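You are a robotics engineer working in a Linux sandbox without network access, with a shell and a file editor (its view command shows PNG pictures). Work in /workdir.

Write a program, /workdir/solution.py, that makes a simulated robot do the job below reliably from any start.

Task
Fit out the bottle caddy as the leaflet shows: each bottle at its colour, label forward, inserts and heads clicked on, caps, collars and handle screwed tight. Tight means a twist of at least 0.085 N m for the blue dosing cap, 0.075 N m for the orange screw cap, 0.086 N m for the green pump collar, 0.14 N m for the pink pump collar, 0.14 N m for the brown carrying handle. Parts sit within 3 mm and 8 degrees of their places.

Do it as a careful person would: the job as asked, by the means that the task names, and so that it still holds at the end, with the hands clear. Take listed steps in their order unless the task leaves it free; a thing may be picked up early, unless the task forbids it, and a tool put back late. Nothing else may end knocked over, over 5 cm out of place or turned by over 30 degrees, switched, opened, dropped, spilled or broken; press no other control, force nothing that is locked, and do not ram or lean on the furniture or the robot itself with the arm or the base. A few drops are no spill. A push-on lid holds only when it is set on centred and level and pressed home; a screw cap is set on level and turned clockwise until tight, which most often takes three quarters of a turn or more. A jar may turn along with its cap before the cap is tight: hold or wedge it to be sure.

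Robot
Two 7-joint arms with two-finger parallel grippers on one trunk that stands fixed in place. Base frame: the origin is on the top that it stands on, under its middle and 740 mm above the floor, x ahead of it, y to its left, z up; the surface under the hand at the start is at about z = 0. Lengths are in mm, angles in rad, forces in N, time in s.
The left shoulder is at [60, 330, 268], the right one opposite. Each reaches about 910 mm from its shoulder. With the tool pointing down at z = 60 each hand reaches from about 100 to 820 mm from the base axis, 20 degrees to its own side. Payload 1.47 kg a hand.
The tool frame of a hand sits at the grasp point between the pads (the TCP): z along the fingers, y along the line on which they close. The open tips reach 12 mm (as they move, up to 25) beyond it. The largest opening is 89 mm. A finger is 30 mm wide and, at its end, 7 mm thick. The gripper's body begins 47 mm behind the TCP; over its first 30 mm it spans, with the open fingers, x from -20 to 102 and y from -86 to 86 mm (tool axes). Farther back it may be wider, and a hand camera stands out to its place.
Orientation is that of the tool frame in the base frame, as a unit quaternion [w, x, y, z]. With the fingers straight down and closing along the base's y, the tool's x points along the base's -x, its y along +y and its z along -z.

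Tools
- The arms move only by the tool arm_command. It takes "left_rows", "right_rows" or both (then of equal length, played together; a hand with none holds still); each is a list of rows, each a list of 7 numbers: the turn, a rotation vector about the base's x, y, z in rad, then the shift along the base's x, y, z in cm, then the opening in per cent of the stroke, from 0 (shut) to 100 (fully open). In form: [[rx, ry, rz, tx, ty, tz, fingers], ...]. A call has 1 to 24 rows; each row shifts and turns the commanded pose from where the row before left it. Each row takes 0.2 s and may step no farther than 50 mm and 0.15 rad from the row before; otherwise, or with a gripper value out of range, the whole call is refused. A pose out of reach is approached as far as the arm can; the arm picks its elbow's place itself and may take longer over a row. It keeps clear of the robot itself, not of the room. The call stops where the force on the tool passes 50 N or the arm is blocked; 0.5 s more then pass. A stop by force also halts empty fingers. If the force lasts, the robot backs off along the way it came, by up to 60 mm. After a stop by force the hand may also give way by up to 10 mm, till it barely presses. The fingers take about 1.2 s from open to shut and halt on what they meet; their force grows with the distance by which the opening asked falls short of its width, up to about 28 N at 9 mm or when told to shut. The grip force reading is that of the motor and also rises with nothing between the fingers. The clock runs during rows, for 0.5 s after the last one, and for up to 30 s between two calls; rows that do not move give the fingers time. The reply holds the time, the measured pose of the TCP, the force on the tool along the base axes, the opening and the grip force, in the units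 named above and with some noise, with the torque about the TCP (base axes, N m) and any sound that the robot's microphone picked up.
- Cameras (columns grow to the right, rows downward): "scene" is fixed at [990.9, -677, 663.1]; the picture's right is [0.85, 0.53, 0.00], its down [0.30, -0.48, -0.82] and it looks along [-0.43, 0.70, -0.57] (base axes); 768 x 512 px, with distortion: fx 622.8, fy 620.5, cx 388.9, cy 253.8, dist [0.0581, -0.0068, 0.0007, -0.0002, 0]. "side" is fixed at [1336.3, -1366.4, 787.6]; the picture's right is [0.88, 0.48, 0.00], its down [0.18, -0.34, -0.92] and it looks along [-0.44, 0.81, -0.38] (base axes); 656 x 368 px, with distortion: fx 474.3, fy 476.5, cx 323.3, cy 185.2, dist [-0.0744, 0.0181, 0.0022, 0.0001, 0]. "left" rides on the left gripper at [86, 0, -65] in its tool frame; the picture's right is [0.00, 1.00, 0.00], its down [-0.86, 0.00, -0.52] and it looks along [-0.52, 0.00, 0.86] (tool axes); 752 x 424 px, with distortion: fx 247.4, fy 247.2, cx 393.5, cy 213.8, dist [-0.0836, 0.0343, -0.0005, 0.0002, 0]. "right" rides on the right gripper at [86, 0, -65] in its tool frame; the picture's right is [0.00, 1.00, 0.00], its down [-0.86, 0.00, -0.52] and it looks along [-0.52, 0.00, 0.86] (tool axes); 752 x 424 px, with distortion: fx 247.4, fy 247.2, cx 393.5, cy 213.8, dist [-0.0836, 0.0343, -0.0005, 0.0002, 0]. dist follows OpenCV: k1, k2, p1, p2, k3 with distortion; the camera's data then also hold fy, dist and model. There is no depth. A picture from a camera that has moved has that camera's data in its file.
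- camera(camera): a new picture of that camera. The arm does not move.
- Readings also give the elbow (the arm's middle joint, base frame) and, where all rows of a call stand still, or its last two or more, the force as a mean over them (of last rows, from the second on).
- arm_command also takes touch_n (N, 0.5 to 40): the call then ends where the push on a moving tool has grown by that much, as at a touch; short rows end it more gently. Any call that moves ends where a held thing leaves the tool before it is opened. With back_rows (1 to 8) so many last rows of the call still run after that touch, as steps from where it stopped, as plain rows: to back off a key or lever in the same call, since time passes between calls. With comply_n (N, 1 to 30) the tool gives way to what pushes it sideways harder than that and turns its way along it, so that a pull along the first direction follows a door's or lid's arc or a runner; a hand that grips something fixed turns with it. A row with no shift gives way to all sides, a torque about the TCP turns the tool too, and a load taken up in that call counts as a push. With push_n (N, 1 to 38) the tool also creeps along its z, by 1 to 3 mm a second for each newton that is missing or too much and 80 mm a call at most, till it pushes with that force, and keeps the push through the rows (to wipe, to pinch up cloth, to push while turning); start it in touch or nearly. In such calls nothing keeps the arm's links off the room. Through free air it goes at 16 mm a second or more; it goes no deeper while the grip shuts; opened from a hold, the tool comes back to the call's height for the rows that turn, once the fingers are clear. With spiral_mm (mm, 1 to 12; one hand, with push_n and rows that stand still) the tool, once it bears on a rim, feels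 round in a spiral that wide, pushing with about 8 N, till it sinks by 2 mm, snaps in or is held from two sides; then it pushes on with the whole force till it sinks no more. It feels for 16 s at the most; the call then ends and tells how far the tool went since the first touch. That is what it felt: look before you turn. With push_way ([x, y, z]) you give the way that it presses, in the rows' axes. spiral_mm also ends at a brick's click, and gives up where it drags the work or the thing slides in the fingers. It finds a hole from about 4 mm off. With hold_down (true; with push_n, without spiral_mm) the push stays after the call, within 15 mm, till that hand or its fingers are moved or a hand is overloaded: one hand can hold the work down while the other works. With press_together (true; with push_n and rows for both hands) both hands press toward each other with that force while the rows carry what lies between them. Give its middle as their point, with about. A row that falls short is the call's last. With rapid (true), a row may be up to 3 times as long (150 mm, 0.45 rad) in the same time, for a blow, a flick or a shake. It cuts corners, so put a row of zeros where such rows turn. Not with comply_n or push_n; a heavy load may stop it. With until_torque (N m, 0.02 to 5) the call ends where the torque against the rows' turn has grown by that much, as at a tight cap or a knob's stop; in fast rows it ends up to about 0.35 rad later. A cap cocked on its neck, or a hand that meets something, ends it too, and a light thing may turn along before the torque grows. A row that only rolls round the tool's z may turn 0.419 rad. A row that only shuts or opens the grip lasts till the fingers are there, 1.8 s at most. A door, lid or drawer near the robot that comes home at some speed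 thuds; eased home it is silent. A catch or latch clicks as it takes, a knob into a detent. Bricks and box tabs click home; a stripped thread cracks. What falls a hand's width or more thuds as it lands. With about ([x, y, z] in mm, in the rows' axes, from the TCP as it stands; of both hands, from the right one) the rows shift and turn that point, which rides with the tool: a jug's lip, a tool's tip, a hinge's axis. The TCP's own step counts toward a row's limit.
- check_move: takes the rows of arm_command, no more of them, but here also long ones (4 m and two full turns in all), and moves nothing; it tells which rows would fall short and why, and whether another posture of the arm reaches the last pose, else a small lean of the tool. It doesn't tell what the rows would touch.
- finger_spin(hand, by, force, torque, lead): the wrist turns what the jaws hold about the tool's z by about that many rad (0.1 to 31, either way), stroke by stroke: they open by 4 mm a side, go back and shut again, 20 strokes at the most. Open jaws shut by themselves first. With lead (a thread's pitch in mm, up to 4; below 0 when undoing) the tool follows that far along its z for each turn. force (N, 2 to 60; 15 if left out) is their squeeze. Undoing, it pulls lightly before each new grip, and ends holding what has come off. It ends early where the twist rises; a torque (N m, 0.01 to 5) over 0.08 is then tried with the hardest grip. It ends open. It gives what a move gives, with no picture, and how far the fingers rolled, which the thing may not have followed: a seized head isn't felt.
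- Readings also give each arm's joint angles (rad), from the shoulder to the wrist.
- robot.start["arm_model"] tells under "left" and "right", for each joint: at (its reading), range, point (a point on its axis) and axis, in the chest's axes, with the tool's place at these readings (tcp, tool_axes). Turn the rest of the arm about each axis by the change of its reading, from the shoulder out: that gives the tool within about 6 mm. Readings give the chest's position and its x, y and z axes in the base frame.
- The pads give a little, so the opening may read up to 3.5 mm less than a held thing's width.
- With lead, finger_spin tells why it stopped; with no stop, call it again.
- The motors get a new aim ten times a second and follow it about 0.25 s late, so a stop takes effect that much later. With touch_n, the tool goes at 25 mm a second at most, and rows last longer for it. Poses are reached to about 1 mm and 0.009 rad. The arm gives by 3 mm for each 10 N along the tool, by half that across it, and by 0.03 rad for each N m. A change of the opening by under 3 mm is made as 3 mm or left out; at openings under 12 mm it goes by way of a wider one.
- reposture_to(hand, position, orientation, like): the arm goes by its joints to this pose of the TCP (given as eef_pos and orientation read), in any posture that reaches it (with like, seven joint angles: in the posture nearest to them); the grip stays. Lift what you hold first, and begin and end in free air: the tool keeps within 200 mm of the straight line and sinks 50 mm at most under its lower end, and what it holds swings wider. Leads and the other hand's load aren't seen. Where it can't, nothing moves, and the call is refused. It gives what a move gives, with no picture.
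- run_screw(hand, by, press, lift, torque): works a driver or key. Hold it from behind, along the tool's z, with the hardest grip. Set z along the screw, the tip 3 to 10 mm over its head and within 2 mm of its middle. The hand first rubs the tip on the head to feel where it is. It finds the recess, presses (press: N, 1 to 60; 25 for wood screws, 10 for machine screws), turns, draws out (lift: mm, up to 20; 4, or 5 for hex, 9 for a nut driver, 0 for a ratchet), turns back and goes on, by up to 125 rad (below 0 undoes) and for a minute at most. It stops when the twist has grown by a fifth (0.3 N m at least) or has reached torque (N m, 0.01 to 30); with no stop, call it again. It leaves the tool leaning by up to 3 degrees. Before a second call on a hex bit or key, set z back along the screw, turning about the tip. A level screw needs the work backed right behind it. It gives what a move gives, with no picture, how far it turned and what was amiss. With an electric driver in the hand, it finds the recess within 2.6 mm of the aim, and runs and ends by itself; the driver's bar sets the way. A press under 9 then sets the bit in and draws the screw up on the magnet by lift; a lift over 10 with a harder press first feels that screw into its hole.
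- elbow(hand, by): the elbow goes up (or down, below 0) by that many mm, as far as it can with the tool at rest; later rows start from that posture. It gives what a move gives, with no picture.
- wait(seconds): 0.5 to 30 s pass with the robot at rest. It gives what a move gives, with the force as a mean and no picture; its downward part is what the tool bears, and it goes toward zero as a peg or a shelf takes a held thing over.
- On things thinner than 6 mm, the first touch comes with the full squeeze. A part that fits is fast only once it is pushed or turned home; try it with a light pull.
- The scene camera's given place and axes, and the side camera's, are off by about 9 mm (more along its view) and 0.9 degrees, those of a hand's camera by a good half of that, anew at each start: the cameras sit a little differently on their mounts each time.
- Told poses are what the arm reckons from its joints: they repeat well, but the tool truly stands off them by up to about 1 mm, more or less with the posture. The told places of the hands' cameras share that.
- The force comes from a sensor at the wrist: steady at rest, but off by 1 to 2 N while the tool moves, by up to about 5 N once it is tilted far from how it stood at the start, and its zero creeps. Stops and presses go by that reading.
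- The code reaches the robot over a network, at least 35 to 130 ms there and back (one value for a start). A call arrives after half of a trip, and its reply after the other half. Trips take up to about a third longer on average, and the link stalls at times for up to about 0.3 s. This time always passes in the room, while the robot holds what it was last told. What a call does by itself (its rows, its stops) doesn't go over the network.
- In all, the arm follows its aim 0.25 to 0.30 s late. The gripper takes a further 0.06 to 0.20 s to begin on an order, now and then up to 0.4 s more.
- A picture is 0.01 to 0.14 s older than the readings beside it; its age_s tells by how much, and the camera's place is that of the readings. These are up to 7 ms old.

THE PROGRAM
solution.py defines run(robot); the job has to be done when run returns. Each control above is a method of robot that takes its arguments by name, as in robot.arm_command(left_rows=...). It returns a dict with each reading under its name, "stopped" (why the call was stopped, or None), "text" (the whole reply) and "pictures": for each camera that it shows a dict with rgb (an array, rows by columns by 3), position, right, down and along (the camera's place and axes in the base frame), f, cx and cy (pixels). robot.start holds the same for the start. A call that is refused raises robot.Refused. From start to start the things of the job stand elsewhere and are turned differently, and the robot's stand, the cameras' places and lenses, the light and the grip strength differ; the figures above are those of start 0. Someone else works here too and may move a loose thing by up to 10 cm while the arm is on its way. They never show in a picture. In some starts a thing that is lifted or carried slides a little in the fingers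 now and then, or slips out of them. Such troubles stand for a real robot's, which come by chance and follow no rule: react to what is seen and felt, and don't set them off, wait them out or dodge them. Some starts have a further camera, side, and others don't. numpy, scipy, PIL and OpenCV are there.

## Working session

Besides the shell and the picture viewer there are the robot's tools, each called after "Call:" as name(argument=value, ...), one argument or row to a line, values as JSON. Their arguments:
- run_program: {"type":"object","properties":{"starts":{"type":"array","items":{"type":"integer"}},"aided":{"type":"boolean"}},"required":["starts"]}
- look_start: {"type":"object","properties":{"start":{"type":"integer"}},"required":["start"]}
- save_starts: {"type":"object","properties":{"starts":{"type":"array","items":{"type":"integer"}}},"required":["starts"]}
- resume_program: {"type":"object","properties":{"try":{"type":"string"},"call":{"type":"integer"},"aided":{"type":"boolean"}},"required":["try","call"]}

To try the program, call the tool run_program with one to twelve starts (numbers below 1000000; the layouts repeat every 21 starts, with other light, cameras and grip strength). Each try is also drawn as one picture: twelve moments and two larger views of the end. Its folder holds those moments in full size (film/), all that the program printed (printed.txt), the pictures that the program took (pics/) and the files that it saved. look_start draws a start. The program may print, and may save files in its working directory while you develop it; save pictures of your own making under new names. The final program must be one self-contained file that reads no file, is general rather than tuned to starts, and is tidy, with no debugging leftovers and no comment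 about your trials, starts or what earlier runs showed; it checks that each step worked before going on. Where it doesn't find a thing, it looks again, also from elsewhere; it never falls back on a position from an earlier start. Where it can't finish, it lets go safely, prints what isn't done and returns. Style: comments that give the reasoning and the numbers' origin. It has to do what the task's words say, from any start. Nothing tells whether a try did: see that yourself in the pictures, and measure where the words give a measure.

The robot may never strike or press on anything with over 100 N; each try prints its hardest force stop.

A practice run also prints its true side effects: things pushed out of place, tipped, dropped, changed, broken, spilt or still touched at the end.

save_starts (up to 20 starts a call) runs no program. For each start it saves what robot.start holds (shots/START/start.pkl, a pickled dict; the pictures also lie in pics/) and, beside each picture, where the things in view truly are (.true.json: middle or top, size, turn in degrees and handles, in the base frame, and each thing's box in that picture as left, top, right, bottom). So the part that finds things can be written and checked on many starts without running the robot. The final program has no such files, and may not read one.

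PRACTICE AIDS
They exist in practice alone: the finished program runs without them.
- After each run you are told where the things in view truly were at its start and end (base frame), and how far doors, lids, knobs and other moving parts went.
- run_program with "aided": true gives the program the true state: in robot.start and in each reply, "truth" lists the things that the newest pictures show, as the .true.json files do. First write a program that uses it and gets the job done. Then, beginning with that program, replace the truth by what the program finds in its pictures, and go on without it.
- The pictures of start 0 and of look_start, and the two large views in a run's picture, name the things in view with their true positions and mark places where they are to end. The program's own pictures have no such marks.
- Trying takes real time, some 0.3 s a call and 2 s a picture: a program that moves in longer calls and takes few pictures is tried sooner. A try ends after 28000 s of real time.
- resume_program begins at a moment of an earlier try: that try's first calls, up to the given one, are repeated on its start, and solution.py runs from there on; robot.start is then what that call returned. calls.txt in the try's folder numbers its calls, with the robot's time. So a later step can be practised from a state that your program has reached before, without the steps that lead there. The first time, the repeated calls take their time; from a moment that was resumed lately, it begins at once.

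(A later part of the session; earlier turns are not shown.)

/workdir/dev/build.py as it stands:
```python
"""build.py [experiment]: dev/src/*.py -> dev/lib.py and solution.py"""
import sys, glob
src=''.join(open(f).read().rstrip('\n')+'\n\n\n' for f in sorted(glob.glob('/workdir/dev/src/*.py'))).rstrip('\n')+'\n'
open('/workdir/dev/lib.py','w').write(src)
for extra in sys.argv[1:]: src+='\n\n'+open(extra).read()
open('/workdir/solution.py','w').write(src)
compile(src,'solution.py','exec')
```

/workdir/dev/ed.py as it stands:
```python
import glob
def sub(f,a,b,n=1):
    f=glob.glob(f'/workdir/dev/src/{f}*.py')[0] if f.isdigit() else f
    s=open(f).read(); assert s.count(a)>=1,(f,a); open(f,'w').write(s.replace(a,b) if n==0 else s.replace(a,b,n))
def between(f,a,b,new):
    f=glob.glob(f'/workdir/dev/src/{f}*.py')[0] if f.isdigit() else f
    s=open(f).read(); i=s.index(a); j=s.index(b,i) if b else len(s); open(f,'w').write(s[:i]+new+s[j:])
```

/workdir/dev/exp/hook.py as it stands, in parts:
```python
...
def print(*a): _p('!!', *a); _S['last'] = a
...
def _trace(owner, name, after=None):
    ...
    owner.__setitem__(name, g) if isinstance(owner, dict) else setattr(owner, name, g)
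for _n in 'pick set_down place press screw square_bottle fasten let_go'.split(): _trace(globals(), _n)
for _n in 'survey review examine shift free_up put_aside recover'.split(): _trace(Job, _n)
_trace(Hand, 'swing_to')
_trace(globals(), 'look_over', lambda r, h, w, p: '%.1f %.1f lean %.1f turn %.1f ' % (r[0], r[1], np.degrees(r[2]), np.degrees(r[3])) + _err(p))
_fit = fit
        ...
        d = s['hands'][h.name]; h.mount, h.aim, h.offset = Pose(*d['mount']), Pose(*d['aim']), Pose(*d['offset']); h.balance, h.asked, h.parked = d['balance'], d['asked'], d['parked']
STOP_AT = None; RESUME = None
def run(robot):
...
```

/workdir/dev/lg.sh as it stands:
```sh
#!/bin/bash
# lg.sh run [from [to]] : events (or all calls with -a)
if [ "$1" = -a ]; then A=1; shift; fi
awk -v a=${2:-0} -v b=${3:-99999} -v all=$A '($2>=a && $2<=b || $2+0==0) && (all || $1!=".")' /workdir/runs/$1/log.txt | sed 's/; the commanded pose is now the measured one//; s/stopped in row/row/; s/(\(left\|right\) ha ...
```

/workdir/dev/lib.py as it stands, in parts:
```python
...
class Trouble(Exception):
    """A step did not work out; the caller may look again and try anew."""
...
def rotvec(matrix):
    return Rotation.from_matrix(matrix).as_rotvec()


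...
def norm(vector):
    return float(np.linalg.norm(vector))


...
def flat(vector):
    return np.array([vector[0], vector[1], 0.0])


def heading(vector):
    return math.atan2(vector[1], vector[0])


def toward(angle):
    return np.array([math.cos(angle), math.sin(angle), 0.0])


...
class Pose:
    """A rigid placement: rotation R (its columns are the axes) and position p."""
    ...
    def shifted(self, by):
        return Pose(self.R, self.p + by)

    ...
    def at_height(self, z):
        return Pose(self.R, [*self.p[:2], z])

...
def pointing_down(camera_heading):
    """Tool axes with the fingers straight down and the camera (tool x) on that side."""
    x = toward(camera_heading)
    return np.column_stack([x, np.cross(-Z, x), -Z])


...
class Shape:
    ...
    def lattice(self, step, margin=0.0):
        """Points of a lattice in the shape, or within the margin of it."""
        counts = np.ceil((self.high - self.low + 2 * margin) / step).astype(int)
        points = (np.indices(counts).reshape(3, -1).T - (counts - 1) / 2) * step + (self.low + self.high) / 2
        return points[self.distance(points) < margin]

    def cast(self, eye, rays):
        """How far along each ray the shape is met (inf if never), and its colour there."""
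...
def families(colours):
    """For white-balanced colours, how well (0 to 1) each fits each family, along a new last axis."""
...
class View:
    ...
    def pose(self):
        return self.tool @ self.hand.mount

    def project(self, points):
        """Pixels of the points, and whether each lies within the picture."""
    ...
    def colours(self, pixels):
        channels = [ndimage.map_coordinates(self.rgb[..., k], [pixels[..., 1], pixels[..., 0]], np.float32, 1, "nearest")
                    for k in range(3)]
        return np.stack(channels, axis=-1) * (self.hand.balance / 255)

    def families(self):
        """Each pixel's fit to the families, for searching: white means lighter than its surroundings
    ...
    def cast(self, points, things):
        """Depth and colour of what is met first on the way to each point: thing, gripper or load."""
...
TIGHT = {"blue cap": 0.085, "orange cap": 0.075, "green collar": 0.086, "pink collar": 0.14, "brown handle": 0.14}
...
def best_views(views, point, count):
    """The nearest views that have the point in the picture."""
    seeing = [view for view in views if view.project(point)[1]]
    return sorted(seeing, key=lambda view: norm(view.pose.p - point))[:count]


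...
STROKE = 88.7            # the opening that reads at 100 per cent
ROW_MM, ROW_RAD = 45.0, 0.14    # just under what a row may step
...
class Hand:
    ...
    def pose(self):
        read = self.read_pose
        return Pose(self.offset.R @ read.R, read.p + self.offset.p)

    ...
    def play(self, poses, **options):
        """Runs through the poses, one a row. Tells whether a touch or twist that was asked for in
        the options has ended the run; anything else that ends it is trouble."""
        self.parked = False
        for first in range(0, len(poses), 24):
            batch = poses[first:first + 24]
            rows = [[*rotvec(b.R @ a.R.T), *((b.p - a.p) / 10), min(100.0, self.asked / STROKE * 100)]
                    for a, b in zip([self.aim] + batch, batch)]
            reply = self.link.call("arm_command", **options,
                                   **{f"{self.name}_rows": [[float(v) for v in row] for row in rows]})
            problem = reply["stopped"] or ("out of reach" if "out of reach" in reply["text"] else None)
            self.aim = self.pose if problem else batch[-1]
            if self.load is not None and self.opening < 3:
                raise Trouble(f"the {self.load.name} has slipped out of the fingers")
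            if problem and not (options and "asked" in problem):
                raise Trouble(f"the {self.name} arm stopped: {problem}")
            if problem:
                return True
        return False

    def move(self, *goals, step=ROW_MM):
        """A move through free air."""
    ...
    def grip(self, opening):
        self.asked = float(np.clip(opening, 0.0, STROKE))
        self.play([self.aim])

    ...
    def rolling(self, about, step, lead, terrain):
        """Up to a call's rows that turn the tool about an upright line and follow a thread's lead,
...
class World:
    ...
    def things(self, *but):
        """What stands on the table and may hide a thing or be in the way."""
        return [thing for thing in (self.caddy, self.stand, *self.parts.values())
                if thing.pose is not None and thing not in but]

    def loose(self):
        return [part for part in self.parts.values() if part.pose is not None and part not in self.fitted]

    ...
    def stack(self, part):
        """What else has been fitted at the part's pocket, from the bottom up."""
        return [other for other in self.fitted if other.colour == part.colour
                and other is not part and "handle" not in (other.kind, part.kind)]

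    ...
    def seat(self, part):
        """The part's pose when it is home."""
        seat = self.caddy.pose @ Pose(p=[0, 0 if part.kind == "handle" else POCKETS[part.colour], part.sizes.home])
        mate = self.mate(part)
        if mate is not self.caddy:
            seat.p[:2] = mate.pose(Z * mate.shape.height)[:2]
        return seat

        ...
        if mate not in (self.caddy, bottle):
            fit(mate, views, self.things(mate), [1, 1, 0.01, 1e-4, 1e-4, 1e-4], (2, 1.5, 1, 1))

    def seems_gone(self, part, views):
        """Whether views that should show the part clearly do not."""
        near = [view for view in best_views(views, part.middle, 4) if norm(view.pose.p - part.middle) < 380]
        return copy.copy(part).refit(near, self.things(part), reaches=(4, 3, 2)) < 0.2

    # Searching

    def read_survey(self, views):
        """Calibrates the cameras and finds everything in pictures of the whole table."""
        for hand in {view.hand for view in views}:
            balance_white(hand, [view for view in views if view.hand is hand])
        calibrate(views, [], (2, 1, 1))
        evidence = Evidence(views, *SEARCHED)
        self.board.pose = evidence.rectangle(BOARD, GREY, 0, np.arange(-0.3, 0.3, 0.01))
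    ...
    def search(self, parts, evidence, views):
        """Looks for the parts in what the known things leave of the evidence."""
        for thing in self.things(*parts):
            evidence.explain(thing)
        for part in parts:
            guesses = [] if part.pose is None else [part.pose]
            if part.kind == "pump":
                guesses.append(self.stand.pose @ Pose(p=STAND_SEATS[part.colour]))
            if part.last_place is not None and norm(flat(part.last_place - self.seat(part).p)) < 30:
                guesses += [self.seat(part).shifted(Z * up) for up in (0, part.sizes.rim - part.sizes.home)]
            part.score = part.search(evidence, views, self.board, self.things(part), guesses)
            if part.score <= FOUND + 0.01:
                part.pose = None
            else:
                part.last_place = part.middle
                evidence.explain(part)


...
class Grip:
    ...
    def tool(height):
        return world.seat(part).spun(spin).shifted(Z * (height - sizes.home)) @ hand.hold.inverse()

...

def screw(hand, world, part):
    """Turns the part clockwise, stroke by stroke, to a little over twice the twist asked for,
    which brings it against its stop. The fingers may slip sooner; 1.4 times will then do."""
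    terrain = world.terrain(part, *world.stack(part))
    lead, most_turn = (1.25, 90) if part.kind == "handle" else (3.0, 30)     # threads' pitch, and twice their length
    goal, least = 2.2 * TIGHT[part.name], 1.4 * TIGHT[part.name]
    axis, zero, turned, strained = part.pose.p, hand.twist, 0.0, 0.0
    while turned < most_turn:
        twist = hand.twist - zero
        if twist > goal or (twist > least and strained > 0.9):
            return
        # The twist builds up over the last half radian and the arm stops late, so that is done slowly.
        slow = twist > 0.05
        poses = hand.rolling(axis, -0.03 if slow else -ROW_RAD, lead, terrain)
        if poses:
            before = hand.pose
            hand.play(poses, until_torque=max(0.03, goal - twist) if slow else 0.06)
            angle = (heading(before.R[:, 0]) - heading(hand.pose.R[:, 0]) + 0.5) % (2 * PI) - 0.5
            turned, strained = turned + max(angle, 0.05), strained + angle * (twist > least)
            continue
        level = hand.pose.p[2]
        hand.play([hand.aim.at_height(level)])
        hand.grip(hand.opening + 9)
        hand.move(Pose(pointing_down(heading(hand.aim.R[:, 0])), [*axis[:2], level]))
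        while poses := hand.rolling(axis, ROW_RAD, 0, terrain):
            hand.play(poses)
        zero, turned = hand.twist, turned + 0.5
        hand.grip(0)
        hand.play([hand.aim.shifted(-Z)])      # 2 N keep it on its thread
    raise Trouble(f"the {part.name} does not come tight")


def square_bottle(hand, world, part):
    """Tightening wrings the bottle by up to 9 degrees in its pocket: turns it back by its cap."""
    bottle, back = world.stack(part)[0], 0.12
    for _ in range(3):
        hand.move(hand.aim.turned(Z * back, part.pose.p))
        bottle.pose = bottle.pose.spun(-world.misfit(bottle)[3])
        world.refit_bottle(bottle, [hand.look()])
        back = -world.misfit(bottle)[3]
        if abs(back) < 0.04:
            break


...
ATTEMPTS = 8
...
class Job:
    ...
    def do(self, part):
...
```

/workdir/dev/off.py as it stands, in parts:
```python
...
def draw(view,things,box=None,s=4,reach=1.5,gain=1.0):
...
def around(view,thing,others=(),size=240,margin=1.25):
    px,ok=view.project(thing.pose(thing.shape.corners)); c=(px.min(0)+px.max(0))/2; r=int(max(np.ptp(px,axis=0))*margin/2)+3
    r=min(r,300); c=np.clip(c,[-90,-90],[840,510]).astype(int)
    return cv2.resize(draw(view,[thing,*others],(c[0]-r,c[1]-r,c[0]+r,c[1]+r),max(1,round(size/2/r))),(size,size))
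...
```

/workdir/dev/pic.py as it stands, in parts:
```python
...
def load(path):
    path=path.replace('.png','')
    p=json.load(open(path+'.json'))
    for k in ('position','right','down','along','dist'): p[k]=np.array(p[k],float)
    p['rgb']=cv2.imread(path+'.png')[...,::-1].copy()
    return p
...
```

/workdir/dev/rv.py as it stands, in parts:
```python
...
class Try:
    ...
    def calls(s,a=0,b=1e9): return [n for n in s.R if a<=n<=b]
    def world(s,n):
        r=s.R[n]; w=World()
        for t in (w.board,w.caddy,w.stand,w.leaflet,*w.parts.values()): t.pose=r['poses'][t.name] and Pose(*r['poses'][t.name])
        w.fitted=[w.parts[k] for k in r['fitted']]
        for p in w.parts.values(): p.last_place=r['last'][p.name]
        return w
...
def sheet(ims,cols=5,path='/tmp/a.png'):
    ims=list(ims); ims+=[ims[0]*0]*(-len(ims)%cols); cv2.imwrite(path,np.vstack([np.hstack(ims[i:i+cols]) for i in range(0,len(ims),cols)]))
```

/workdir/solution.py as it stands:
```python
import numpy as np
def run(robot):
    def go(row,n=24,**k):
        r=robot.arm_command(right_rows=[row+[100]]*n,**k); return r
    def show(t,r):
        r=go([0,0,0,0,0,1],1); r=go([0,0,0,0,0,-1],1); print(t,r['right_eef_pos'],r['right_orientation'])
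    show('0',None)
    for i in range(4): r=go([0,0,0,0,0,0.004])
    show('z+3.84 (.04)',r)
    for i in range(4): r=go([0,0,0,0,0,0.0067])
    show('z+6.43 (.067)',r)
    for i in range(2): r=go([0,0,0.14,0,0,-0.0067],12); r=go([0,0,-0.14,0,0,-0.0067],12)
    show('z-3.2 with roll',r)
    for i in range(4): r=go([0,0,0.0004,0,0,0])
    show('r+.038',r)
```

View /tmp/a.png

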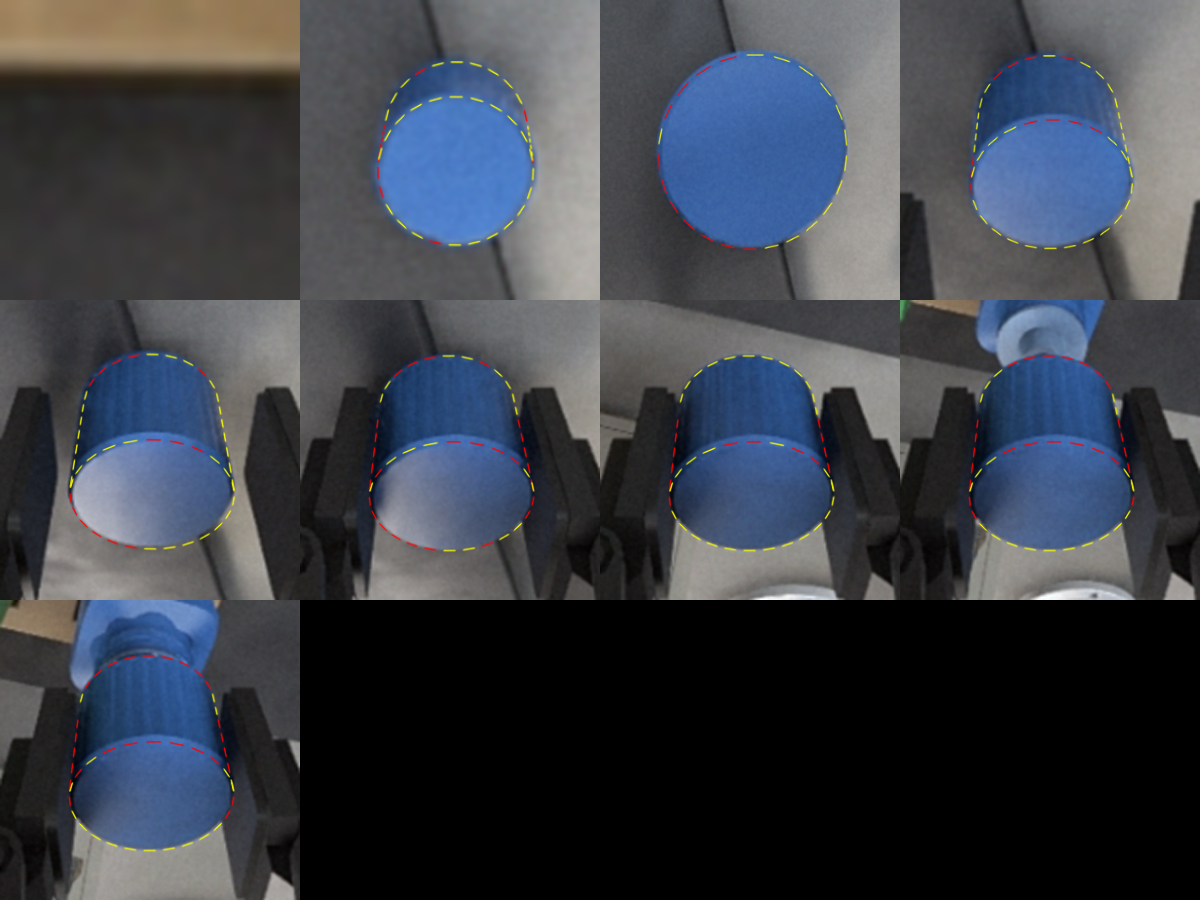

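```bash
cd /workdir/dev
python - <<'E'
from ed import *
sub('30','''            rows = [[*rotvec(b.R @ a.R.T), *((b.p - a.p) / 10), min(100.0, self.asked / STROKE * 100)]''',
'''            # The robot rounds each row's shift to 0.1 mm, so the remainders are carried over.
            batch = [Pose(pose.R, self.aim.p + np.round(pose.p - self.aim.p, 1)) for pose in poses[first:first + 24]]
            rows = [[*rotvec(b.R @ a.R.T), *((b.p - a.p) / 10), min(100.0, self.asked / STROKE * 100)]''')
sub('30','''            batch = poses[first:first + 24]
''','')
between('50','def screw(','def square_bottle','''def screw(hand, world, part):
    """Turns the part clockwise, stroke by stroke, until the twist stops the arm at 1.7 times what
    is asked for. Should the fingers slip before that, 1.3 times will do."""
    terrain = world.terrain(part, *world.stack(part))
    lead, most_turn = (1.25, 90) if part.kind == "handle" else (3.0, 30)     # threads' pitch, and twice their length
    goal, least = 1.7 * TIGHT[part.name], 1.3 * TIGHT[part.name]
    axis, zero, turned, snug = part.pose.p, hand.twist, 0.0, False
    while turned < most_turn:
        if hand.opening < hand.span - 5:
            raise Trouble(f"the fingers have lost the {part.name}")
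        # The twist builds up over the last half radian and the arm stops late, so that is done slowly.
        step = 0.025 if snug else ROW_RAD
        if poses := hand.rolling(axis, -step, lead, terrain):
            stopped = hand.play(poses, until_torque=max(0.03, goal - (hand.twist - zero)) if snug else 0.06)
            if snug and (stopped or (len(poses) == 24 and hand.twist - zero > least)):
                return
            turned, snug = turned + step * len(poses) * (not stopped) + 0.5 * stopped, stopped or hand.twist - zero > 0.05
            continue
        level = hand.pose.p[2]
        hand.play([hand.aim.at_height(level)])
        hand.grip(hand.opening + 9)
        hand.move(Pose(pointing_down(heading(hand.aim.R[:, 0])), [*axis[:2], level]))
        while poses := hand.rolling(axis, ROW_RAD, 0, terrain):
            hand.play(poses)
        zero, turned = hand.twist, turned + 0.5
        hand.grip(0)
        hand.play([hand.aim.shifted(-Z)])      # 2 N keep it on its thread
    raise Trouble(f"the {part.name} does not come tight")


''')
between('40','    def seems_gone(','    # Searching','''    def seems_gone(self, part, views):
        """Whether the near views show other colours where they should show the part's."""
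        points = part.pose(part.shape.lattice(4))
        shown = [0.6] * 12      # a part that is hardly in view stays where it was
        for view in best_views(views, part.middle, 4):
            pixels, inside = view.project(points)
            depth, colour = view.cast(points, self.things())
            inside &= (depth == view.cast(points, [part])[0]) & (depth < np.minimum(400, view.cast(points, [])[0]))
            if inside.any():
                shown += list(families(view.colours(pixels[inside]))[np.arange(inside.sum()), colour[inside]])
        return np.mean(shown) < 0.3

''')
sub('40','''            if part.last_place is not None and norm(flat(part.last_place - self.seat(part).p)) < 30:''','''            if part.last_place is not None:''')
E
python build.py; cat > a_.py <<'E'
from rv import *
import sys
def share(w,part,views):
    points=part.pose(part.shape.lattice(4)); shown=[0.6]*12
    for view in best_views(views, part.middle, 4):
        pixels, inside = view.project(points)
        depth, colour = view.cast(points, w.things())
        inside &= (depth == view.cast(points, [part])[0]) & (depth < np.minimum(400, view.cast(points, [])[0]))
        if inside.any(): shown += list(families(view.colours(pixels[inside]))[np.arange(inside.sum()), colour[inside]])
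    return np.mean(shown),len(shown)-12
res=collections.defaultdict(list); mv=collections.defaultdict(list)
for run in ('025_start1','025_start2','025_start6'):
    T=Try(run)
    for n in T.calls(63,400)[::3]:
        v=T.view(n); w=T.world(n)
        if v.load or v.tool.p[2]<150: continue
        for p in w.loose():
            s,k=share(w,p,[v])
            if k>12:
                res[p.name].append(s); P=p.pose; p.pose=P.shifted(50*toward(n)); s,k=share(w,p,[v]); p.pose=P
                if k>12: mv[p.name].append(s)
for k in res: print(k,len(res[k]),np.percentile(res[k],[0,20,50]),'moved',np.percentile(mv[k] or [0],[50,80,100]))
E
python a_.py
```

```text
blue bottle 6 [0.98 0.99 1.  ] moved [0.28 0.38 0.66]
orange bottle 8 [0.94 0.95 0.99] moved [0.28 0.35 0.38]
pink bottle 9 [0.94 0.97 0.98] moved [0.45 0.62 0.86]
green bottle 7 [0.96 0.97 0.98] moved [0.25 0.37 0.69]
blue cap 8 [0.94 0.99 0.99] moved [0.01 0.01 0.02]
orange cap 8 [0.96 0.99 0.99] moved [0.02 0.04 0.13]
blue insert 9 [0.89 0.95 0.96] moved [0.19 0.25 0.27]
orange insert 8 [0.92 0.93 0.94] moved [0.12 0.14 0.15]
brown handle 2 [0.96 0.97 0.98] moved [0.05 0.08 0.1 ]
pink collar 2 [0.99 0.99 0.99] moved [0.13 0.14 0.15]
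green collar 1 [0.98 0.98 0.98] moved [0.22 0.22 0.22]
pink pump 1 [0.95 0.95 0.95] moved [0.09 0.09 0.09]
green pump 2 [0.79 0.82 0.87] moved [0.57 0.72 0.81]
pink head 1 [0.94 0.94 0.94] moved [0.05 0.05 0.05]
green head 1 [0.94 0.94 0.94] moved [0.1 0.1 0.1]
```

```bash
cd /workdir/dev; python - <<'E'
from ed import *
sub('40','shown = [0.6] * 12 ','shown = [0.7] * 12 ')
sub('40','return np.mean(shown) < 0.3','return np.mean(shown) < 0.55      # a part in its place gives 0.8 or more')
sub('exp/hook.py','STOP_AT = None; RESUME = None','STOP_AT = None; RESUME = None; ATTEMPTS = 3')
sub('exp/hook.py',"_trace(Hand, 'swing_to')\n","")
sub('exp/hook.py',"'pick set_down place press screw square_bottle fasten let_go'","'pick set_down place press screw square_bottle'")
E
python build.py exp/hook.py
```

```text
(no output)
```

Call:
run_program(
  starts=[2,6,1],
  aided=true,
)

```text
start 2: the program ran to its end; ended at 1059 s after 716 calls; force stops 0; side effects: caddy foam pump is still touched; picture: runs/027_start2/film.png
truly, at the start (base frame, mm): wooden bottle caddy middle [402.0, -83.0, 33.0], turned -100.0 degrees; blue bottle middle [402.0, -378.0, 58.0], turned 90.0 degrees; green bottle middle [526.0, -257.0, 58.0], turned 9.0 degrees; orange bottle middle [503.0, -417.0, 58.0], turned -73.0 degrees; pink bottle middle [388.0, -305.0, 58.0], turned 123.0 degrees; thin spray pump middle [405.0, 137.0, 71.0], turned 90.0 degrees; thick foam pump middle [482.0, 192.0, 20.0], turned -11.0 degrees; pale blue pour spout middle [647.0, -266.0, 19.0], turned -69.0 degrees; blue dosing cap middle [572.0, -388.0, 24.0], turned -50.0 degrees; pale orange dropper plug middle [583.0, -35.0, 17.0], turned -139.0 degrees; orange screw cap middle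 [550.0, -159.0, 22.0], turned -172.0 degrees; green pump collar middle [562.0, 171.0, 17.0], turned -5.0 degrees; green spray head middle [573.0, 289.0, 17.0], turned 121.0 degrees; pink pump collar middle [513.0, 78.0, 17.0], turned 160.0 degrees; pink foam head middle [517.0, 216.0, 17.0], turned 90.0 degrees; brown carrying handle middle [629.0, 14.0, 19.0], turned -82.0 degrees
truly, at the end (base frame, mm): wooden bottle caddy middle [402.0, -82.0, 33.0], turned -100.0 degrees; blue bottle middle [424.0, 36.0, 66.0], turned -101.0 degrees; green bottle middle [412.0, -34.0, 66.0], turned -101.0 degrees; orange bottle middle [393.0, -132.0, 66.0], turned -98.0 degrees; pink bottle middle [380.0, -200.0, 66.0], turned -100.0 degrees; thin spray pump middle [412.0, -34.0, 84.0], turned 82.0 degrees; thick foam pump middle [425.0, 451.0, 234.0], turned 32.0 degrees; pale blue pour spout middle [424.0, 36.0, 119.0], turned -19.0 degrees; blue dosing cap middle [424.0, 36.0, 119.0], turned 0.0 degrees; pale orange dropper plug middle [393.0, -132.0, 117.0], turned -132.0 degrees; orange screw cap middle [393.0, -132.0, 117.0], turned -142.0 degrees; green pump collar middle [562.0, 171.0, 17.0], turned -5.0 degrees; green spray head middle [573.0, 289.0, 17.0], turned 121.0 degrees; pink pump collar middle [513.0, 79.0, 17.0], turned 160.0 degrees; pink foam head middle [498.0, -400.0, 17.0], turned 65.0 degrees; brown carrying handle middle [629.0, 14.0, 19.0], turned -82.0 degrees
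('Not done: brown handle, pink collar, green collar, pink pump, pink head, green head.',) cpu 100 288MB

start 6: the program ran to its end; ended at 925 s after 684 calls; force stops 0; side effects: caddy foam pump is still touched; picture: runs/027_start6/film.png
truly, at the start (base frame, mm): wooden bottle caddy middle [425.0, -70.0, 33.0], turned 90.0 degrees; blue bottle middle [385.0, -314.0, 58.0], turned -47.0 degrees; green bottle middle [500.0, -285.0, 58.0], turned 90.0 degrees; orange bottle middle [472.0, -416.0, 58.0], turned -111.0 degrees; pink bottle middle [342.0, -233.0, 58.0], turned 175.0 degrees; thin spray pump middle [400.0, 145.0, 71.0], turned 90.0 degrees; thick foam pump middle [604.0, 230.0, 20.0], turned 3.0 degrees; pale blue pour spout middle [507.0, -232.0, 19.0], turned 91.0 degrees; blue dosing cap middle [567.0, -457.0, 24.0], turned -69.0 degrees; pale orange dropper plug middle [524.0, -62.0, 17.0], turned 51.0 degrees; orange screw cap middle [590.0, -212.0, 22.0], turned 90.0 degrees; green pump collar middle [602.0, 65.0, 17.0], turned -14.0 degrees; green spray head middle [559.0, 227.0, 17.0], turned -40.0 degrees; pink pump collar middle [476.0, 165.0, 17.0], turned 118.0 degrees; pink foam head middle [483.0, 225.0, 17.0], turned -5.0 degrees; brown carrying handle middle [636.0, 14.0, 18.0], turned 67.0 degrees
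truly, at the end (base frame, mm): wooden bottle caddy middle [425.0, -70.0, 33.0], turned 90.0 degrees; blue bottle middle [425.0, -190.0, 66.0], turned 91.0 degrees; green bottle middle [426.0, -120.0, 66.0], turned 89.0 degrees; orange bottle middle [425.0, -20.0, 66.0], turned 92.0 degrees; pink bottle middle [425.0, 50.0, 66.0], turned 89.0 degrees; thin spray pump middle [425.0, -120.0, 84.0], turned 56.0 degrees; thick foam pump middle [380.0, 449.0, 243.0], turned 85.0 degrees; pale blue pour spout middle [425.0, -190.0, 119.0], turned 98.0 degrees; blue dosing cap middle [425.0, -190.0, 119.0], turned -31.0 degrees; pale orange dropper plug middle [425.0, -20.0, 117.0], turned 68.0 degrees; orange screw cap middle [425.0, -20.0, 117.0], turned 127.0 degrees; green pump collar middle [602.0, 65.0, 17.0], turned -14.0 degrees; green spray head middle [559.0, 227.0, 17.0], turned -40.0 degrees; pink pump collar middle [476.0, 165.0, 17.0], turned 118.0 degrees; pink foam head middle [483.0, 225.0, 17.0], turned -5.0 degrees; brown carrying handle middle [636.0, 14.0, 18.0], turned 67.0 degrees
('Not done: brown handle, pink collar, green collar, pink pump, pink head, green head.',) cpu 102 277MB

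start 1: the program ran to its end; ended at 967 s after 684 calls; force stops 0; side effects: none; picture: runs/027_start1/film.png
truly, at the start (base frame, mm): wooden bottle caddy middle [373.0, -74.0, 33.0], turned 97.0 degrees; blue bottle middle [321.0, -370.0, 58.0], turned 113.0 degrees; green bottle middle [486.0, -283.0, 58.0], turned 90.0 degrees; orange bottle middle [409.0, -451.0, 58.0], turned 112.0 degrees; pink bottle middle [386.0, -283.0, 58.0], turned 90.0 degrees; thin spray pump middle [385.0, 147.0, 71.0], turned 90.0 degrees; thick foam pump middle [504.0, 276.0, 21.0], turned -115.0 degrees; pale blue pour spout middle [613.0, -440.0, 19.0], turned -136.0 degrees; blue dosing cap middle [576.0, -355.0, 24.0], turned 90.0 degrees; pale orange dropper plug middle [481.0, -166.0, 17.0], turned 155.0 degrees; orange screw cap middle [576.0, -210.0, 22.0], turned 90.0 degrees; green pump collar middle [634.0, 67.0, 17.0], turned 77.0 degrees; green spray head middle [578.0, 186.0, 17.0], turned -148.0 degrees; pink pump collar middle [481.0, 94.0, 17.0], turned 101.0 degrees; pink foam head middle [524.0, 200.0, 17.0], turned 113.0 degrees; brown carrying handle middle [593.0, 8.0, 18.0], turned 78.0 degrees
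truly, at the end (base frame, mm): wooden bottle caddy middle [373.0, -74.0, 33.0], turned 97.0 degrees; blue bottle middle [386.0, -193.0, 66.0], turned 97.0 degrees; green bottle middle [379.0, -124.0, 66.0], turned 98.0 degrees; orange bottle middle [367.0, -24.0, 66.0], turned 97.0 degrees; pink bottle middle [359.0, 45.0, 66.0], turned 97.0 degrees; thin spray pump middle [378.0, -124.0, 84.0], turned 80.0 degrees; thick foam pump middle [364.0, 101.0, 20.0], turned -78.0 degrees; pale blue pour spout middle [386.0, -193.0, 119.0], turned -97.0 degrees; blue dosing cap middle [386.0, -193.0, 119.0], turned 117.0 degrees; pale orange dropper plug middle [367.0, -24.0, 117.0], turned -168.0 degrees; orange screw cap middle [367.0, -24.0, 117.0], turned 130.0 degrees; green pump collar middle [634.0, 67.0, 17.0], turned 77.0 degrees; green spray head middle [578.0, 186.0, 17.0], turned -148.0 degrees; pink pump collar middle [481.0, 94.0, 17.0], turned 101.0 degrees; pink foam head middle [524.0, 200.0, 17.0], turned 113.0 degrees; brown carrying handle middle [593.0, 8.0, 18.0], turned 78.0 degrees
('Not done: brown handle, pink collar, green collar, pink pump, pink head, green head.',) cpu 90 259MB
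```

```bash
cd /workdir/dev; for s in 1 2 6; do ./lg.sh 027_start$s | grep "^##\|^!!\|look_over" | sed 's/look_over \(right\|left\) //; s/ t[0-9]*\/[0-9]* y.*//' | cut -c1-100 | awk '/^##/{printf "\n%s | ",$0; next} {printf "%s; ", $0}' | tail -n +6; echo; done
```

```text
## 298 417s blue insert cpu 67 | < 349 475s blue insert 0.9 -0.7 lean 0.4 turn -0.0 err[0.8 0.9 -1.1]; 
## 349 475s orange insert cpu 69 | < 399 532s orange insert 0.3 -0.9 lean 2.5 turn 0.0 err[1.3 0.6 -0.8]; 
## 399 532s blue cap cpu 71 | !! 416 550s blue cap: the blue cap is not seen in the fingers; < 485 671s blue cap 0.7 -0.5 lean 1.2 turn 0.0 err[2.0 1.0 -1.0]; 
## 485 671s orange cap cpu 75 | < 561 792s orange cap 1.7 -0.3 lean 2.1 turn 0.0 err[1.7 0.2 -0.3]; 
## 561 792s green pump cpu 77 | < 607 853s green pump 2.0 -0.4 lean 3.3 turn -0.0 err[-2.5 0.8 -0.9]; 
## 607 853s pink pump cpu 80 | !! 634 892s pink pump: the fingers closed to 21 mm on the pink pump; !! 656 928s pink pump: the left arm stopped: row 6 : the held thing left the tool; !! 682 962s pink pump: the pink pump is not where it was; !! 682 962s Giving up: the pink pump could not be fitted.; !! 684 967s Not done: brown handle, pink collar, green collar, pink pump, pink head, green head.; 
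## 256 380s blue insert cpu 63 | < 306 443s blue insert 1.0 -0.9 lean 0.5 turn 0.0 err[0.5 0.5 -1.3]; 
## 306 443s orange insert cpu 65 | !! 309 449s orange insert: the pink collar is not where it was; < 370 527s orange insert 0.2 -0.8 lean 0.9 turn -0.0 err[0.9 0.6 -0.8]; 
## 370 527s blue cap cpu 70 | !! 387 546s blue cap: the blue cap is not seen in the fingers; < 456 674s blue cap 2.2 -0.4 lean 1.5 turn 0.0 err[0.0 0.5 -0.9]; 
## 456 674s orange cap cpu 73 | < 525 787s orange cap 0.7 -0.9 lean 0.7 turn -0.0 err[0.4 0.9 -0.9]; 
## 525 787s green pump cpu 76 | < 576 855s green pump 1.1 0.7 lean 2.5 turn -0.0 err[1.5 -0.1 0.2]; 
## 576 855s pink pump cpu 78 | !! 643 956s pink pump: the pink pump is not where it was; !! 670 997s pink pump: the pink collar is not where it was; !! 711 1050s pink pump: the fingers closed to 21 mm on the pink pump; !! 711 1050s Giving up: the pink pump could not be fitted.; !! 716 1059s Not done: brown handle, pink collar, green collar, pink pump, pink head, green head.; 
## 256 351s blue insert cpu 65 | < 302 398s blue insert 0.5 -1.0 lean 0.4 turn 0.0 err[-0.1 -0.9 -1.4]; 
## 302 398s orange insert cpu 67 | < 348 445s orange insert 0.7 -1.3 lean 2.9 turn 0.0 err[-0.9 -0.6 -1.2]; 
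## 348 445s blue cap cpu 69 | < 418 552s blue cap 0.9 -0.3 lean 1.6 turn -0.0 err[1.0 -0.5 -0.8]; 
## 418 552s orange cap cpu 72 | < 485 654s orange cap 1.4 -0.6 lean 2.6 turn -0.0 err[0.6 -0.2 -0.6]; 
## 485 654s green pump cpu 74 | < 534 715s green pump 1.7 -0.1 lean 2.8 turn -0.0 err[-0.4 0.4 -0.6]; 
## 534 715s pink pump cpu 76 | !! 563 750s pink pump: the fingers closed to 21 mm on the pink pump; !! 637 851s pink pump: the pink pump was not found; !! 679 918s pink pump: the fingers closed to 21 mm on the pink pump; !! 679 918s Giving up: the pink pump could not be fitted.; !! 684 925s Not done: brown handle, pink collar, green collar, pink pump, pink head, green head.; 
```

```bash
cd /workdir/dev; ./lg.sh -a 027_start6 534 640 | grep -v "camera\|r arm\|l arm [0-9]* \[.*o88\|refit_" | cut -c1-150 | head -75; ./lg.sh 027_start2 306 310;  ./lg.sh 027_start2 385 388
```

```text
< 534 715s refit green pump 0.65 nv3 [422.0 -119.2 28.5] t2.8 y-0.1 err[-0.4 0.4 -0.6] t3/1 y90/56
< 534 715s look_over left green pump 1.7 -0.1 lean 2.8 turn -0.0 err[-0.4 0.4 -0.6] t3/1 y90/56
## 534 715s pink pump cpu 76
> 534 715s examine pink pump
. 535 720s l arm 20 [604.5 230.1 84.4] F [0.2 0.1 -0.6] Tz0.020 o22.8 j1 0.78 j7 2.10 
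. 536 721s l arm 1 [604.7 230.2 84.5] F [0.3 -0.1 -0.3] Tz0.010 o22.8 j1 0.78 j7 2.10 
. 538 724s l arm 12 [604.5 229.2 84.9] F [0.0 0.2 -0.3] Tz0.010 o22.8 j1 0.54 j7 0.64 
. 539 725s l arm 1 [604.3 230.0 85.1] F [0.1 0.3 -0.1] Tz0.000 o22.8 j1 0.54 j7 0.64 
. 541 728s l arm 12 [604.4 229.6 84.9] F [0.1 -0.2 -0.2] Tz0.010 o22.8 j1 0.30 j7 -0.85 
. 542 729s l arm 1 [604.4 229.6 84.7] F [0.2 -0.1 -0.3] Tz0.010 o22.8 j1 0.30 j7 -0.84 
. 544 730s l arm 1 [604.1 230.1 103.7] F [0.2 0.1 -0.6] Tz0.010 o22.8 j1 0.31 j7 -0.84 
. 545 732s l rep 0 [604.2 230.0 104.4] F [0.4 -0.1 -0.2] Tz0.010 o22.8 j1 0.56 j7 -2.57 
. 546 733s l arm 1 [604.6 229.5 85.9] F [0.3 0.0 -0.4] Tz0.010 o22.8 j1 0.55 j7 -2.57 
. 547 734s l arm 1 [604.1 229.4 84.7] F [-0.1 0.1 -0.2] Tz0.010 o22.8 j1 0.56 j7 -2.57 
< 548 734s search pink pump board 0.83 [600.1 285.0 12.9] t82.9 y-72.7 err[0.3 0.6 -0.3] t83/83 y5/3
< 548 734s best_plan pink pump left lean 27>56 width 34 open 48 cpu 78
> 548 734s pick pink pump
. 549 738s l arm 8 [604.4 230.4 204.4] F [0.2 -0.1 -0.5] Tz0.000 o48.0 j1 0.74 j7 -1.47 
. 550 738s l arm 1 [604.4 230.1 204.1] F [0.0 0.2 -0.3] Tz0.010 o47.6 j1 0.74 j7 -1.47 
. 552 741s l arm 7 [598.8 299.6 50.2] F [0.2 0.1 0.2] Tz0.010 o48.0 j1 0.58 j7 -1.72 
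. 553 741s l arm 1 [598.3 299.9 50.4] F [0.1 -0.1 -0.1] Tz0.010 o48.0 j1 0.58 j7 -1.72 
. 555 743s l arm 5 [608.1 176.6 79.9] F [0.1 -0.5 -0.7] Tz0.000 o47.6 j1 0.95 j7 -1.16 
. 556 744s l arm 1 [608.0 177.0 79.8] F [0.3 -0.4 -0.7] Tz0.010 o47.6 j1 0.95 j7 -1.16 
< 557 744s refit pink pump 0.88 nv2 [600.0 284.8 12.0] t82.1 y-79.6 err[0.2 0.5 -0.5] t82/83 y5/3
. 558 745s l arm 1 [608.5 178.0 79.8] F [-0.1 -0.4 -0.6] Tz-0.020 o48.0 j1 0.93 j7 -1.17 
. 559 746s l arm 2 {'touch_n': 6} [608.5 177.7 62.5] F [0.0 -0.3 -0.4] Tz-0.010 o48.0 j1 0.92 j7 -1.17 
. 560 748s l arm 2 {'touch_n': 6} [607.5 189.3 39.3] F [0.0 -0.4 -0.2] Tz0.000 o47.6 j1 0.90 j7 -1.17 
. 561 749s l arm 1 [607.6 189.0 39.8] F [0.1 -0.4 -0.6] Tz0.010 o48.0 j1 0.90 j7 -1.17 
< 562 749s refit pink pump 0.78 nv3 [600.0 284.8 11.9] t82.1 y-78.5 err[0.2 0.5 -0.5] t82/83 y5/3
. 563 750s l arm 1 [607.6 188.8 40.3] F [-0.4 -1.0 1.0] Tz0.020 o20.8 j1 0.90 j7 -1.17 
!! 563 750s pink pump: the fingers closed to 21 mm on the pink pump
> 563 750s recover pink pump
. 564 751s l arm 1 [607.4 189.0 41.1] F [-0.1 -0.3 -0.6] Tz-0.030 o20.8 j1 0.90 j7 -1.17 
. 565 752s l arm 1 [607.3 189.1 41.1] F [-0.1 -0.2 -0.4] Tz-0.020 o31.2 j1 0.90 j7 -1.17 
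. 566 753s l arm 3 [608.4 177.9 64.0] F [-0.1 0.0 -0.8] Tz-0.020 o30.8 j1 0.93 j7 -1.18 
> 566 753s review
. 567 754s l arm 2 [608.5 177.6 86.8] F [0.0 -0.2 -1.1] Tz0.000 o30.8 j1 0.94 j7 -1.18 
. 568 756s l arm 9 [565.8 209.2 230.0] F [0.0 -0.3 -0.2] Tz0.020 o30.8 j1 0.71 j7 -2.42 
. 569 757s l arm 1 [566.2 209.2 230.0] F [0.0 -0.2 -0.3] Tz0.020 o30.8 j1 0.71 j7 -2.42 
. 571 760s l arm 12 [622.4 196.9 229.3] F [0.0 -0.2 -0.6] Tz0.010 o30.8 j1 0.81 j7 -0.95 
. 572 761s l arm 1 [622.2 196.6 229.4] F [0.1 -0.2 -0.6] Tz0.010 o30.8 j1 0.81 j7 -0.95 
. 574 764s l arm 12 [632.5 253.5 229.4] F [0.1 -0.3 -0.4] Tz0.020 o30.8 j1 0.90 j7 0.44 
. 575 765s l arm 1 [632.5 253.3 229.7] F [0.0 -0.3 -0.4] Tz0.010 o30.8 j1 0.90 j7 0.44 
. 577 768s l arm 12 [575.4 262.0 229.7] F [-0.3 -0.3 -0.6] Tz0.000 o30.8 j1 1.30 j7 1.89 
. 578 769s l arm 1 [575.5 262.0 229.5] F [-0.1 -0.4 -0.4] Tz0.010 o30.8 j1 1.30 j7 1.89 
< 579 769s search pink pump board 0.28 [432.8 53.1 26.4] t5.2 y0.1 err[-164.0 -187.4 -111.9] t5/56 y90/-149
> 579 769s survey
. 580 773s l arm 1 [575.3 261.7 249.3] F [0.2 0.0 -0.2] Tz0.010 o30.8 j1 1.31 j7 1.90 
. 581 776s l rep 0 [409.3 449.5 299.7] F [0.1 -0.3 -0.2] Tz0.010 o30.8 j1 0.56 j7 -0.01 
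. 582 776s l arm 1 [410.0 449.6 280.2] F [0.2 -0.1 -0.1] Tz0.010 o30.8 j1 0.55 j7 -0.01 
. 603 806s r rep 0 [520.5 -343.5 250.3] F [-0.2 -0.5 0.4] Tz0.000 o88.8 j1 0.64 j7 -0.70 
. 622 835s l rep 0 [474.4 161.6 250.8] F [-0.1 -0.5 -0.2] Tz0.000 o88.4 j1 0.60 j7 2.36 
< 637 851s search pink pump board 0.30 [436.0 49.0 26.2] t7.2 y-2.3 err[25.2 -391.9 67.8] t7/83 y88/105
!! 637 851s pink pump: the pink pump was not found
> 637 851s recover pink pump
> 637 851s review
< 306 443s refit_caddy True [403.2 -82.1 8.0] t0.0 y169.7 err[1.1 0.9 -0.0] t0/0 y-100/-100
< 306 443s refit_bottle blue bottle 0.65 [425.5 36.7 14.8] t0.0 y169.9 err[1.3 0.7 -1.1] t0/0 y-100/-101
< 306 443s refit blue insert 0.79 nv3 [424.6 36.5 107.1] t0.5 y169.7 err[0.5 0.5 -1.3] t0/0 y-100/-19
< 306 443s look_over right blue insert 1.0 -0.9 lean 0.5 turn 0.0 err[0.5 0.5 -1.3] t0/0 y-100/-19
## 306 443s orange insert cpu 65
< 306 443s best_plan orange insert right lean 1>0 width 11 open 25 cpu 66
> 306 443s pick orange insert
!! 309 449s orange insert: the pink collar is not where it was
> 309 449s recover orange insert
> 309 449s review
!! 387 546s blue cap: the blue cap is not seen in the fingers
> 387 546s recover blue cap
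> 387 546s review
```

```bash
cd /workdir/dev; cat > a_.py <<'E'
from rv import *
import sys
T=Try(sys.argv[1]); name=sys.argv[2]; ims=[]
ns=T.calls(int(sys.argv[3]),int(sys.argv[4]))
for n in ns:
    v=T.view(n); w=T.world(n); p=w.parts[name]
    th=v.load if v.load and v.hand.load.name==name else p
    if th.pose is None: th.pose=next((T.world(m).parts[name].pose for m in sorted(T.R,key=lambda m:abs(m-n)) if T.R[m]['poses'][name]),None)
    im=around(v,th,[],int(sys.argv[5]) if len(sys.argv)>5 else 300,1.4); cv2.putText(im,str(n),(3,14),0,.5,(255,255,0),1); ims.append(im)
sheet(ims,4)
E
cp a_.py show.py; python show.py 027_start6 "pink pump" 536 563
```

```text
(no output)
```

View /tmp/a.png

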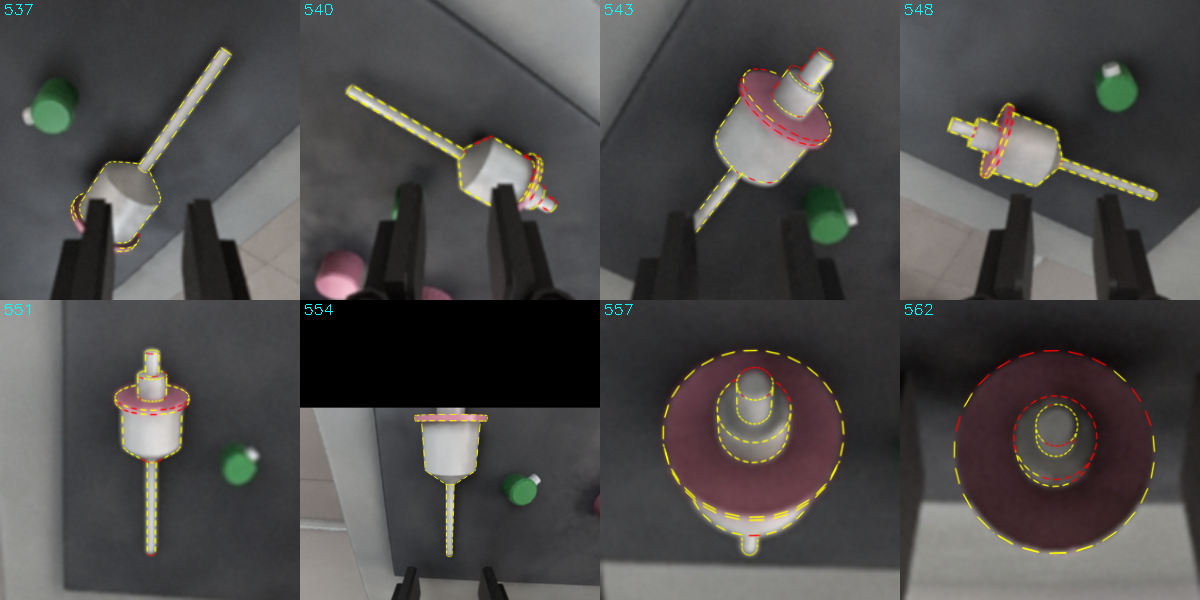

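```bash
cd /workdir/dev; cat > full.py <<'E'
from rv import *
import sys
ims=[]
for a in sys.argv[2:]:
    run,n=a.split(':'); T=Try(run); n=min(T.R,key=lambda m:abs(m-int(n))); v=T.view(n); im=draw(v,[],None,1,gain=float(sys.argv[1]))[:,76:676].copy(); cv2.putText(im,str(n),(3,14),0,.5,(255,255,0),1); ims.append(im)
sheet(ims,2)
E
python full.py 1.5 027_start6:562 027_start6:570 027_start1:640 027_start1:655;  ./lg.sh -a 027_start1 628 660 | grep -v "camera\|r arm\|l arm [0-9]* \[.*o88\|refit_" | cut -c1-150 | head -75
```

```text
< 628 886s refit pink pump 0.86 nv2 [554.5 257.8 11.5] t82.7 y-171.5 err[-0.8 0.5 -2.5] t83/83 y-110/-115
. 629 887s l arm 1 [483.4 285.2 83.6] F [0.2 -0.3 0.9] Tz0.020 o48.0 j1 0.29 j7 -0.33 
. 630 888s l arm 2 {'touch_n': 6} [483.3 285.1 60.3] F [0.4 -0.2 0.9] Tz0.010 o47.5 j1 0.29 j7 -0.35 
. 631 890s l arm 2 {'touch_n': 6} [482.5 284.2 34.9] F [0.2 -0.2 1.0] Tz0.010 o47.5 j1 0.28 j7 -0.37 
. 632 891s l arm 1 [482.8 284.1 35.4] F [0.0 -0.2 0.9] Tz0.010 o48.0 j1 0.28 j7 -0.37 
< 633 891s refit pink pump 0.83 nv3 [554.5 257.5 12.0] t83.0 y-166.3 err[-0.8 0.3 -2.3] t83/83 y-110/-115
. 634 892s l arm 1 [482.8 284.2 36.2] F [-0.1 0.9 2.7] Tz0.010 o20.8 j1 0.28 j7 -0.37 
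!! 634 892s pink pump: the fingers closed to 21 mm on the pink pump
> 634 892s recover pink pump
. 635 893s l arm 1 [482.7 284.1 36.2] F [0.5 0.3 1.4] Tz0.010 o20.8 j1 0.28 j7 -0.37 
. 636 894s l arm 1 [482.6 284.1 36.1] F [0.1 -0.2 0.9] Tz0.010 o31.6 j1 0.28 j7 -0.37 
. 637 896s l arm 3 [483.2 284.9 61.1] F [0.1 -0.2 0.8] Tz0.020 o31.6 j1 0.29 j7 -0.34 
> 637 896s review
. 638 897s l arm 2 [483.0 285.2 84.9] F [0.1 -0.2 0.8] Tz0.010 o31.6 j1 0.29 j7 -0.32 
. 639 901s l arm 16 [471.8 253.2 229.5] F [-0.1 -0.5 0.6] Tz0.020 o31.6 j1 0.36 j7 -2.32 
. 640 902s l arm 1 [471.9 253.2 229.5] F [0.1 -0.1 0.8] Tz0.020 o31.6 j1 0.36 j7 -2.31 
. 642 905s l arm 12 [527.1 244.1 229.3] F [0.1 -0.2 0.8] Tz0.010 o31.6 j1 0.29 j7 -0.74 
. 643 906s l arm 1 [527.1 244.0 229.5] F [0.0 -0.1 0.6] Tz0.010 o31.6 j1 0.29 j7 -0.74 
. 645 909s l arm 12 [535.5 302.0 229.5] F [0.3 -0.2 1.2] Tz0.030 o31.6 j1 0.23 j7 0.73 
. 646 910s l arm 1 [535.1 301.3 229.6] F [0.3 -0.3 1.0] Tz0.030 o31.6 j1 0.23 j7 0.73 
. 648 911s l arm 1 [534.2 301.1 249.4] F [0.1 -0.3 0.9] Tz0.030 o31.6 j1 0.23 j7 0.74 
. 649 914s l rep 0 [476.8 306.8 249.7] F [0.1 -0.3 0.8] Tz0.010 o31.6 j1 0.63 j7 2.44 
. 650 914s l arm 1 [477.8 306.6 229.6] F [0.2 -0.1 1.1] Tz0.020 o31.6 j1 0.62 j7 2.43 
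. 651 915s l arm 1 [477.6 306.6 229.5] F [0.2 -0.2 1.2] Tz0.020 o31.6 j1 0.62 j7 2.43 
< 652 915s search pink pump board 0.35 [363.4 49.5 26.2] t3.8 y6.0 err[-102.1 -277.0 -132.9] t4/82 y96/35
< 652 915s best_plan pink pump left lean 4>0 width 13 open 27 cpu 88
> 652 915s pick pink pump
. 653 924s l arm 22 [361.2 47.1 204.9] F [0.1 -0.2 1.2] Tz0.030 o27.6 j1 1.13 j7 0.13 
. 654 925s l arm 1 [361.1 47.1 204.8] F [0.3 -0.2 1.1] Tz0.020 o27.6 j1 1.13 j7 0.13 
. 656 928s l arm 6 [307.3 91.2 99.6] F [0.1 -0.2 0.9] Tz0.010 o26.4 j1 1.15 j7 0.19 row 6 : the held thing left the tool
!! 656 928s pink pump: the left arm stopped: row 6 : the held thing left the tool
> 656 928s recover pink pump
> 656 928s review
. 657 932s l arm 17 [375.9 86.7 230.1] F [0.0 -0.2 1.1] Tz0.010 o26.4 j1 0.78 j7 2.36 
. 658 933s l arm 1 [375.9 86.8 230.0] F [0.2 -0.2 1.0] Tz0.010 o26.4 j1 0.78 j7 2.36 
. 660 936s l arm 12 [420.2 50.1 230.1] F [0.2 -0.1 1.0] Tz0.020 o26.4 j1 0.85 j7 0.74 
```

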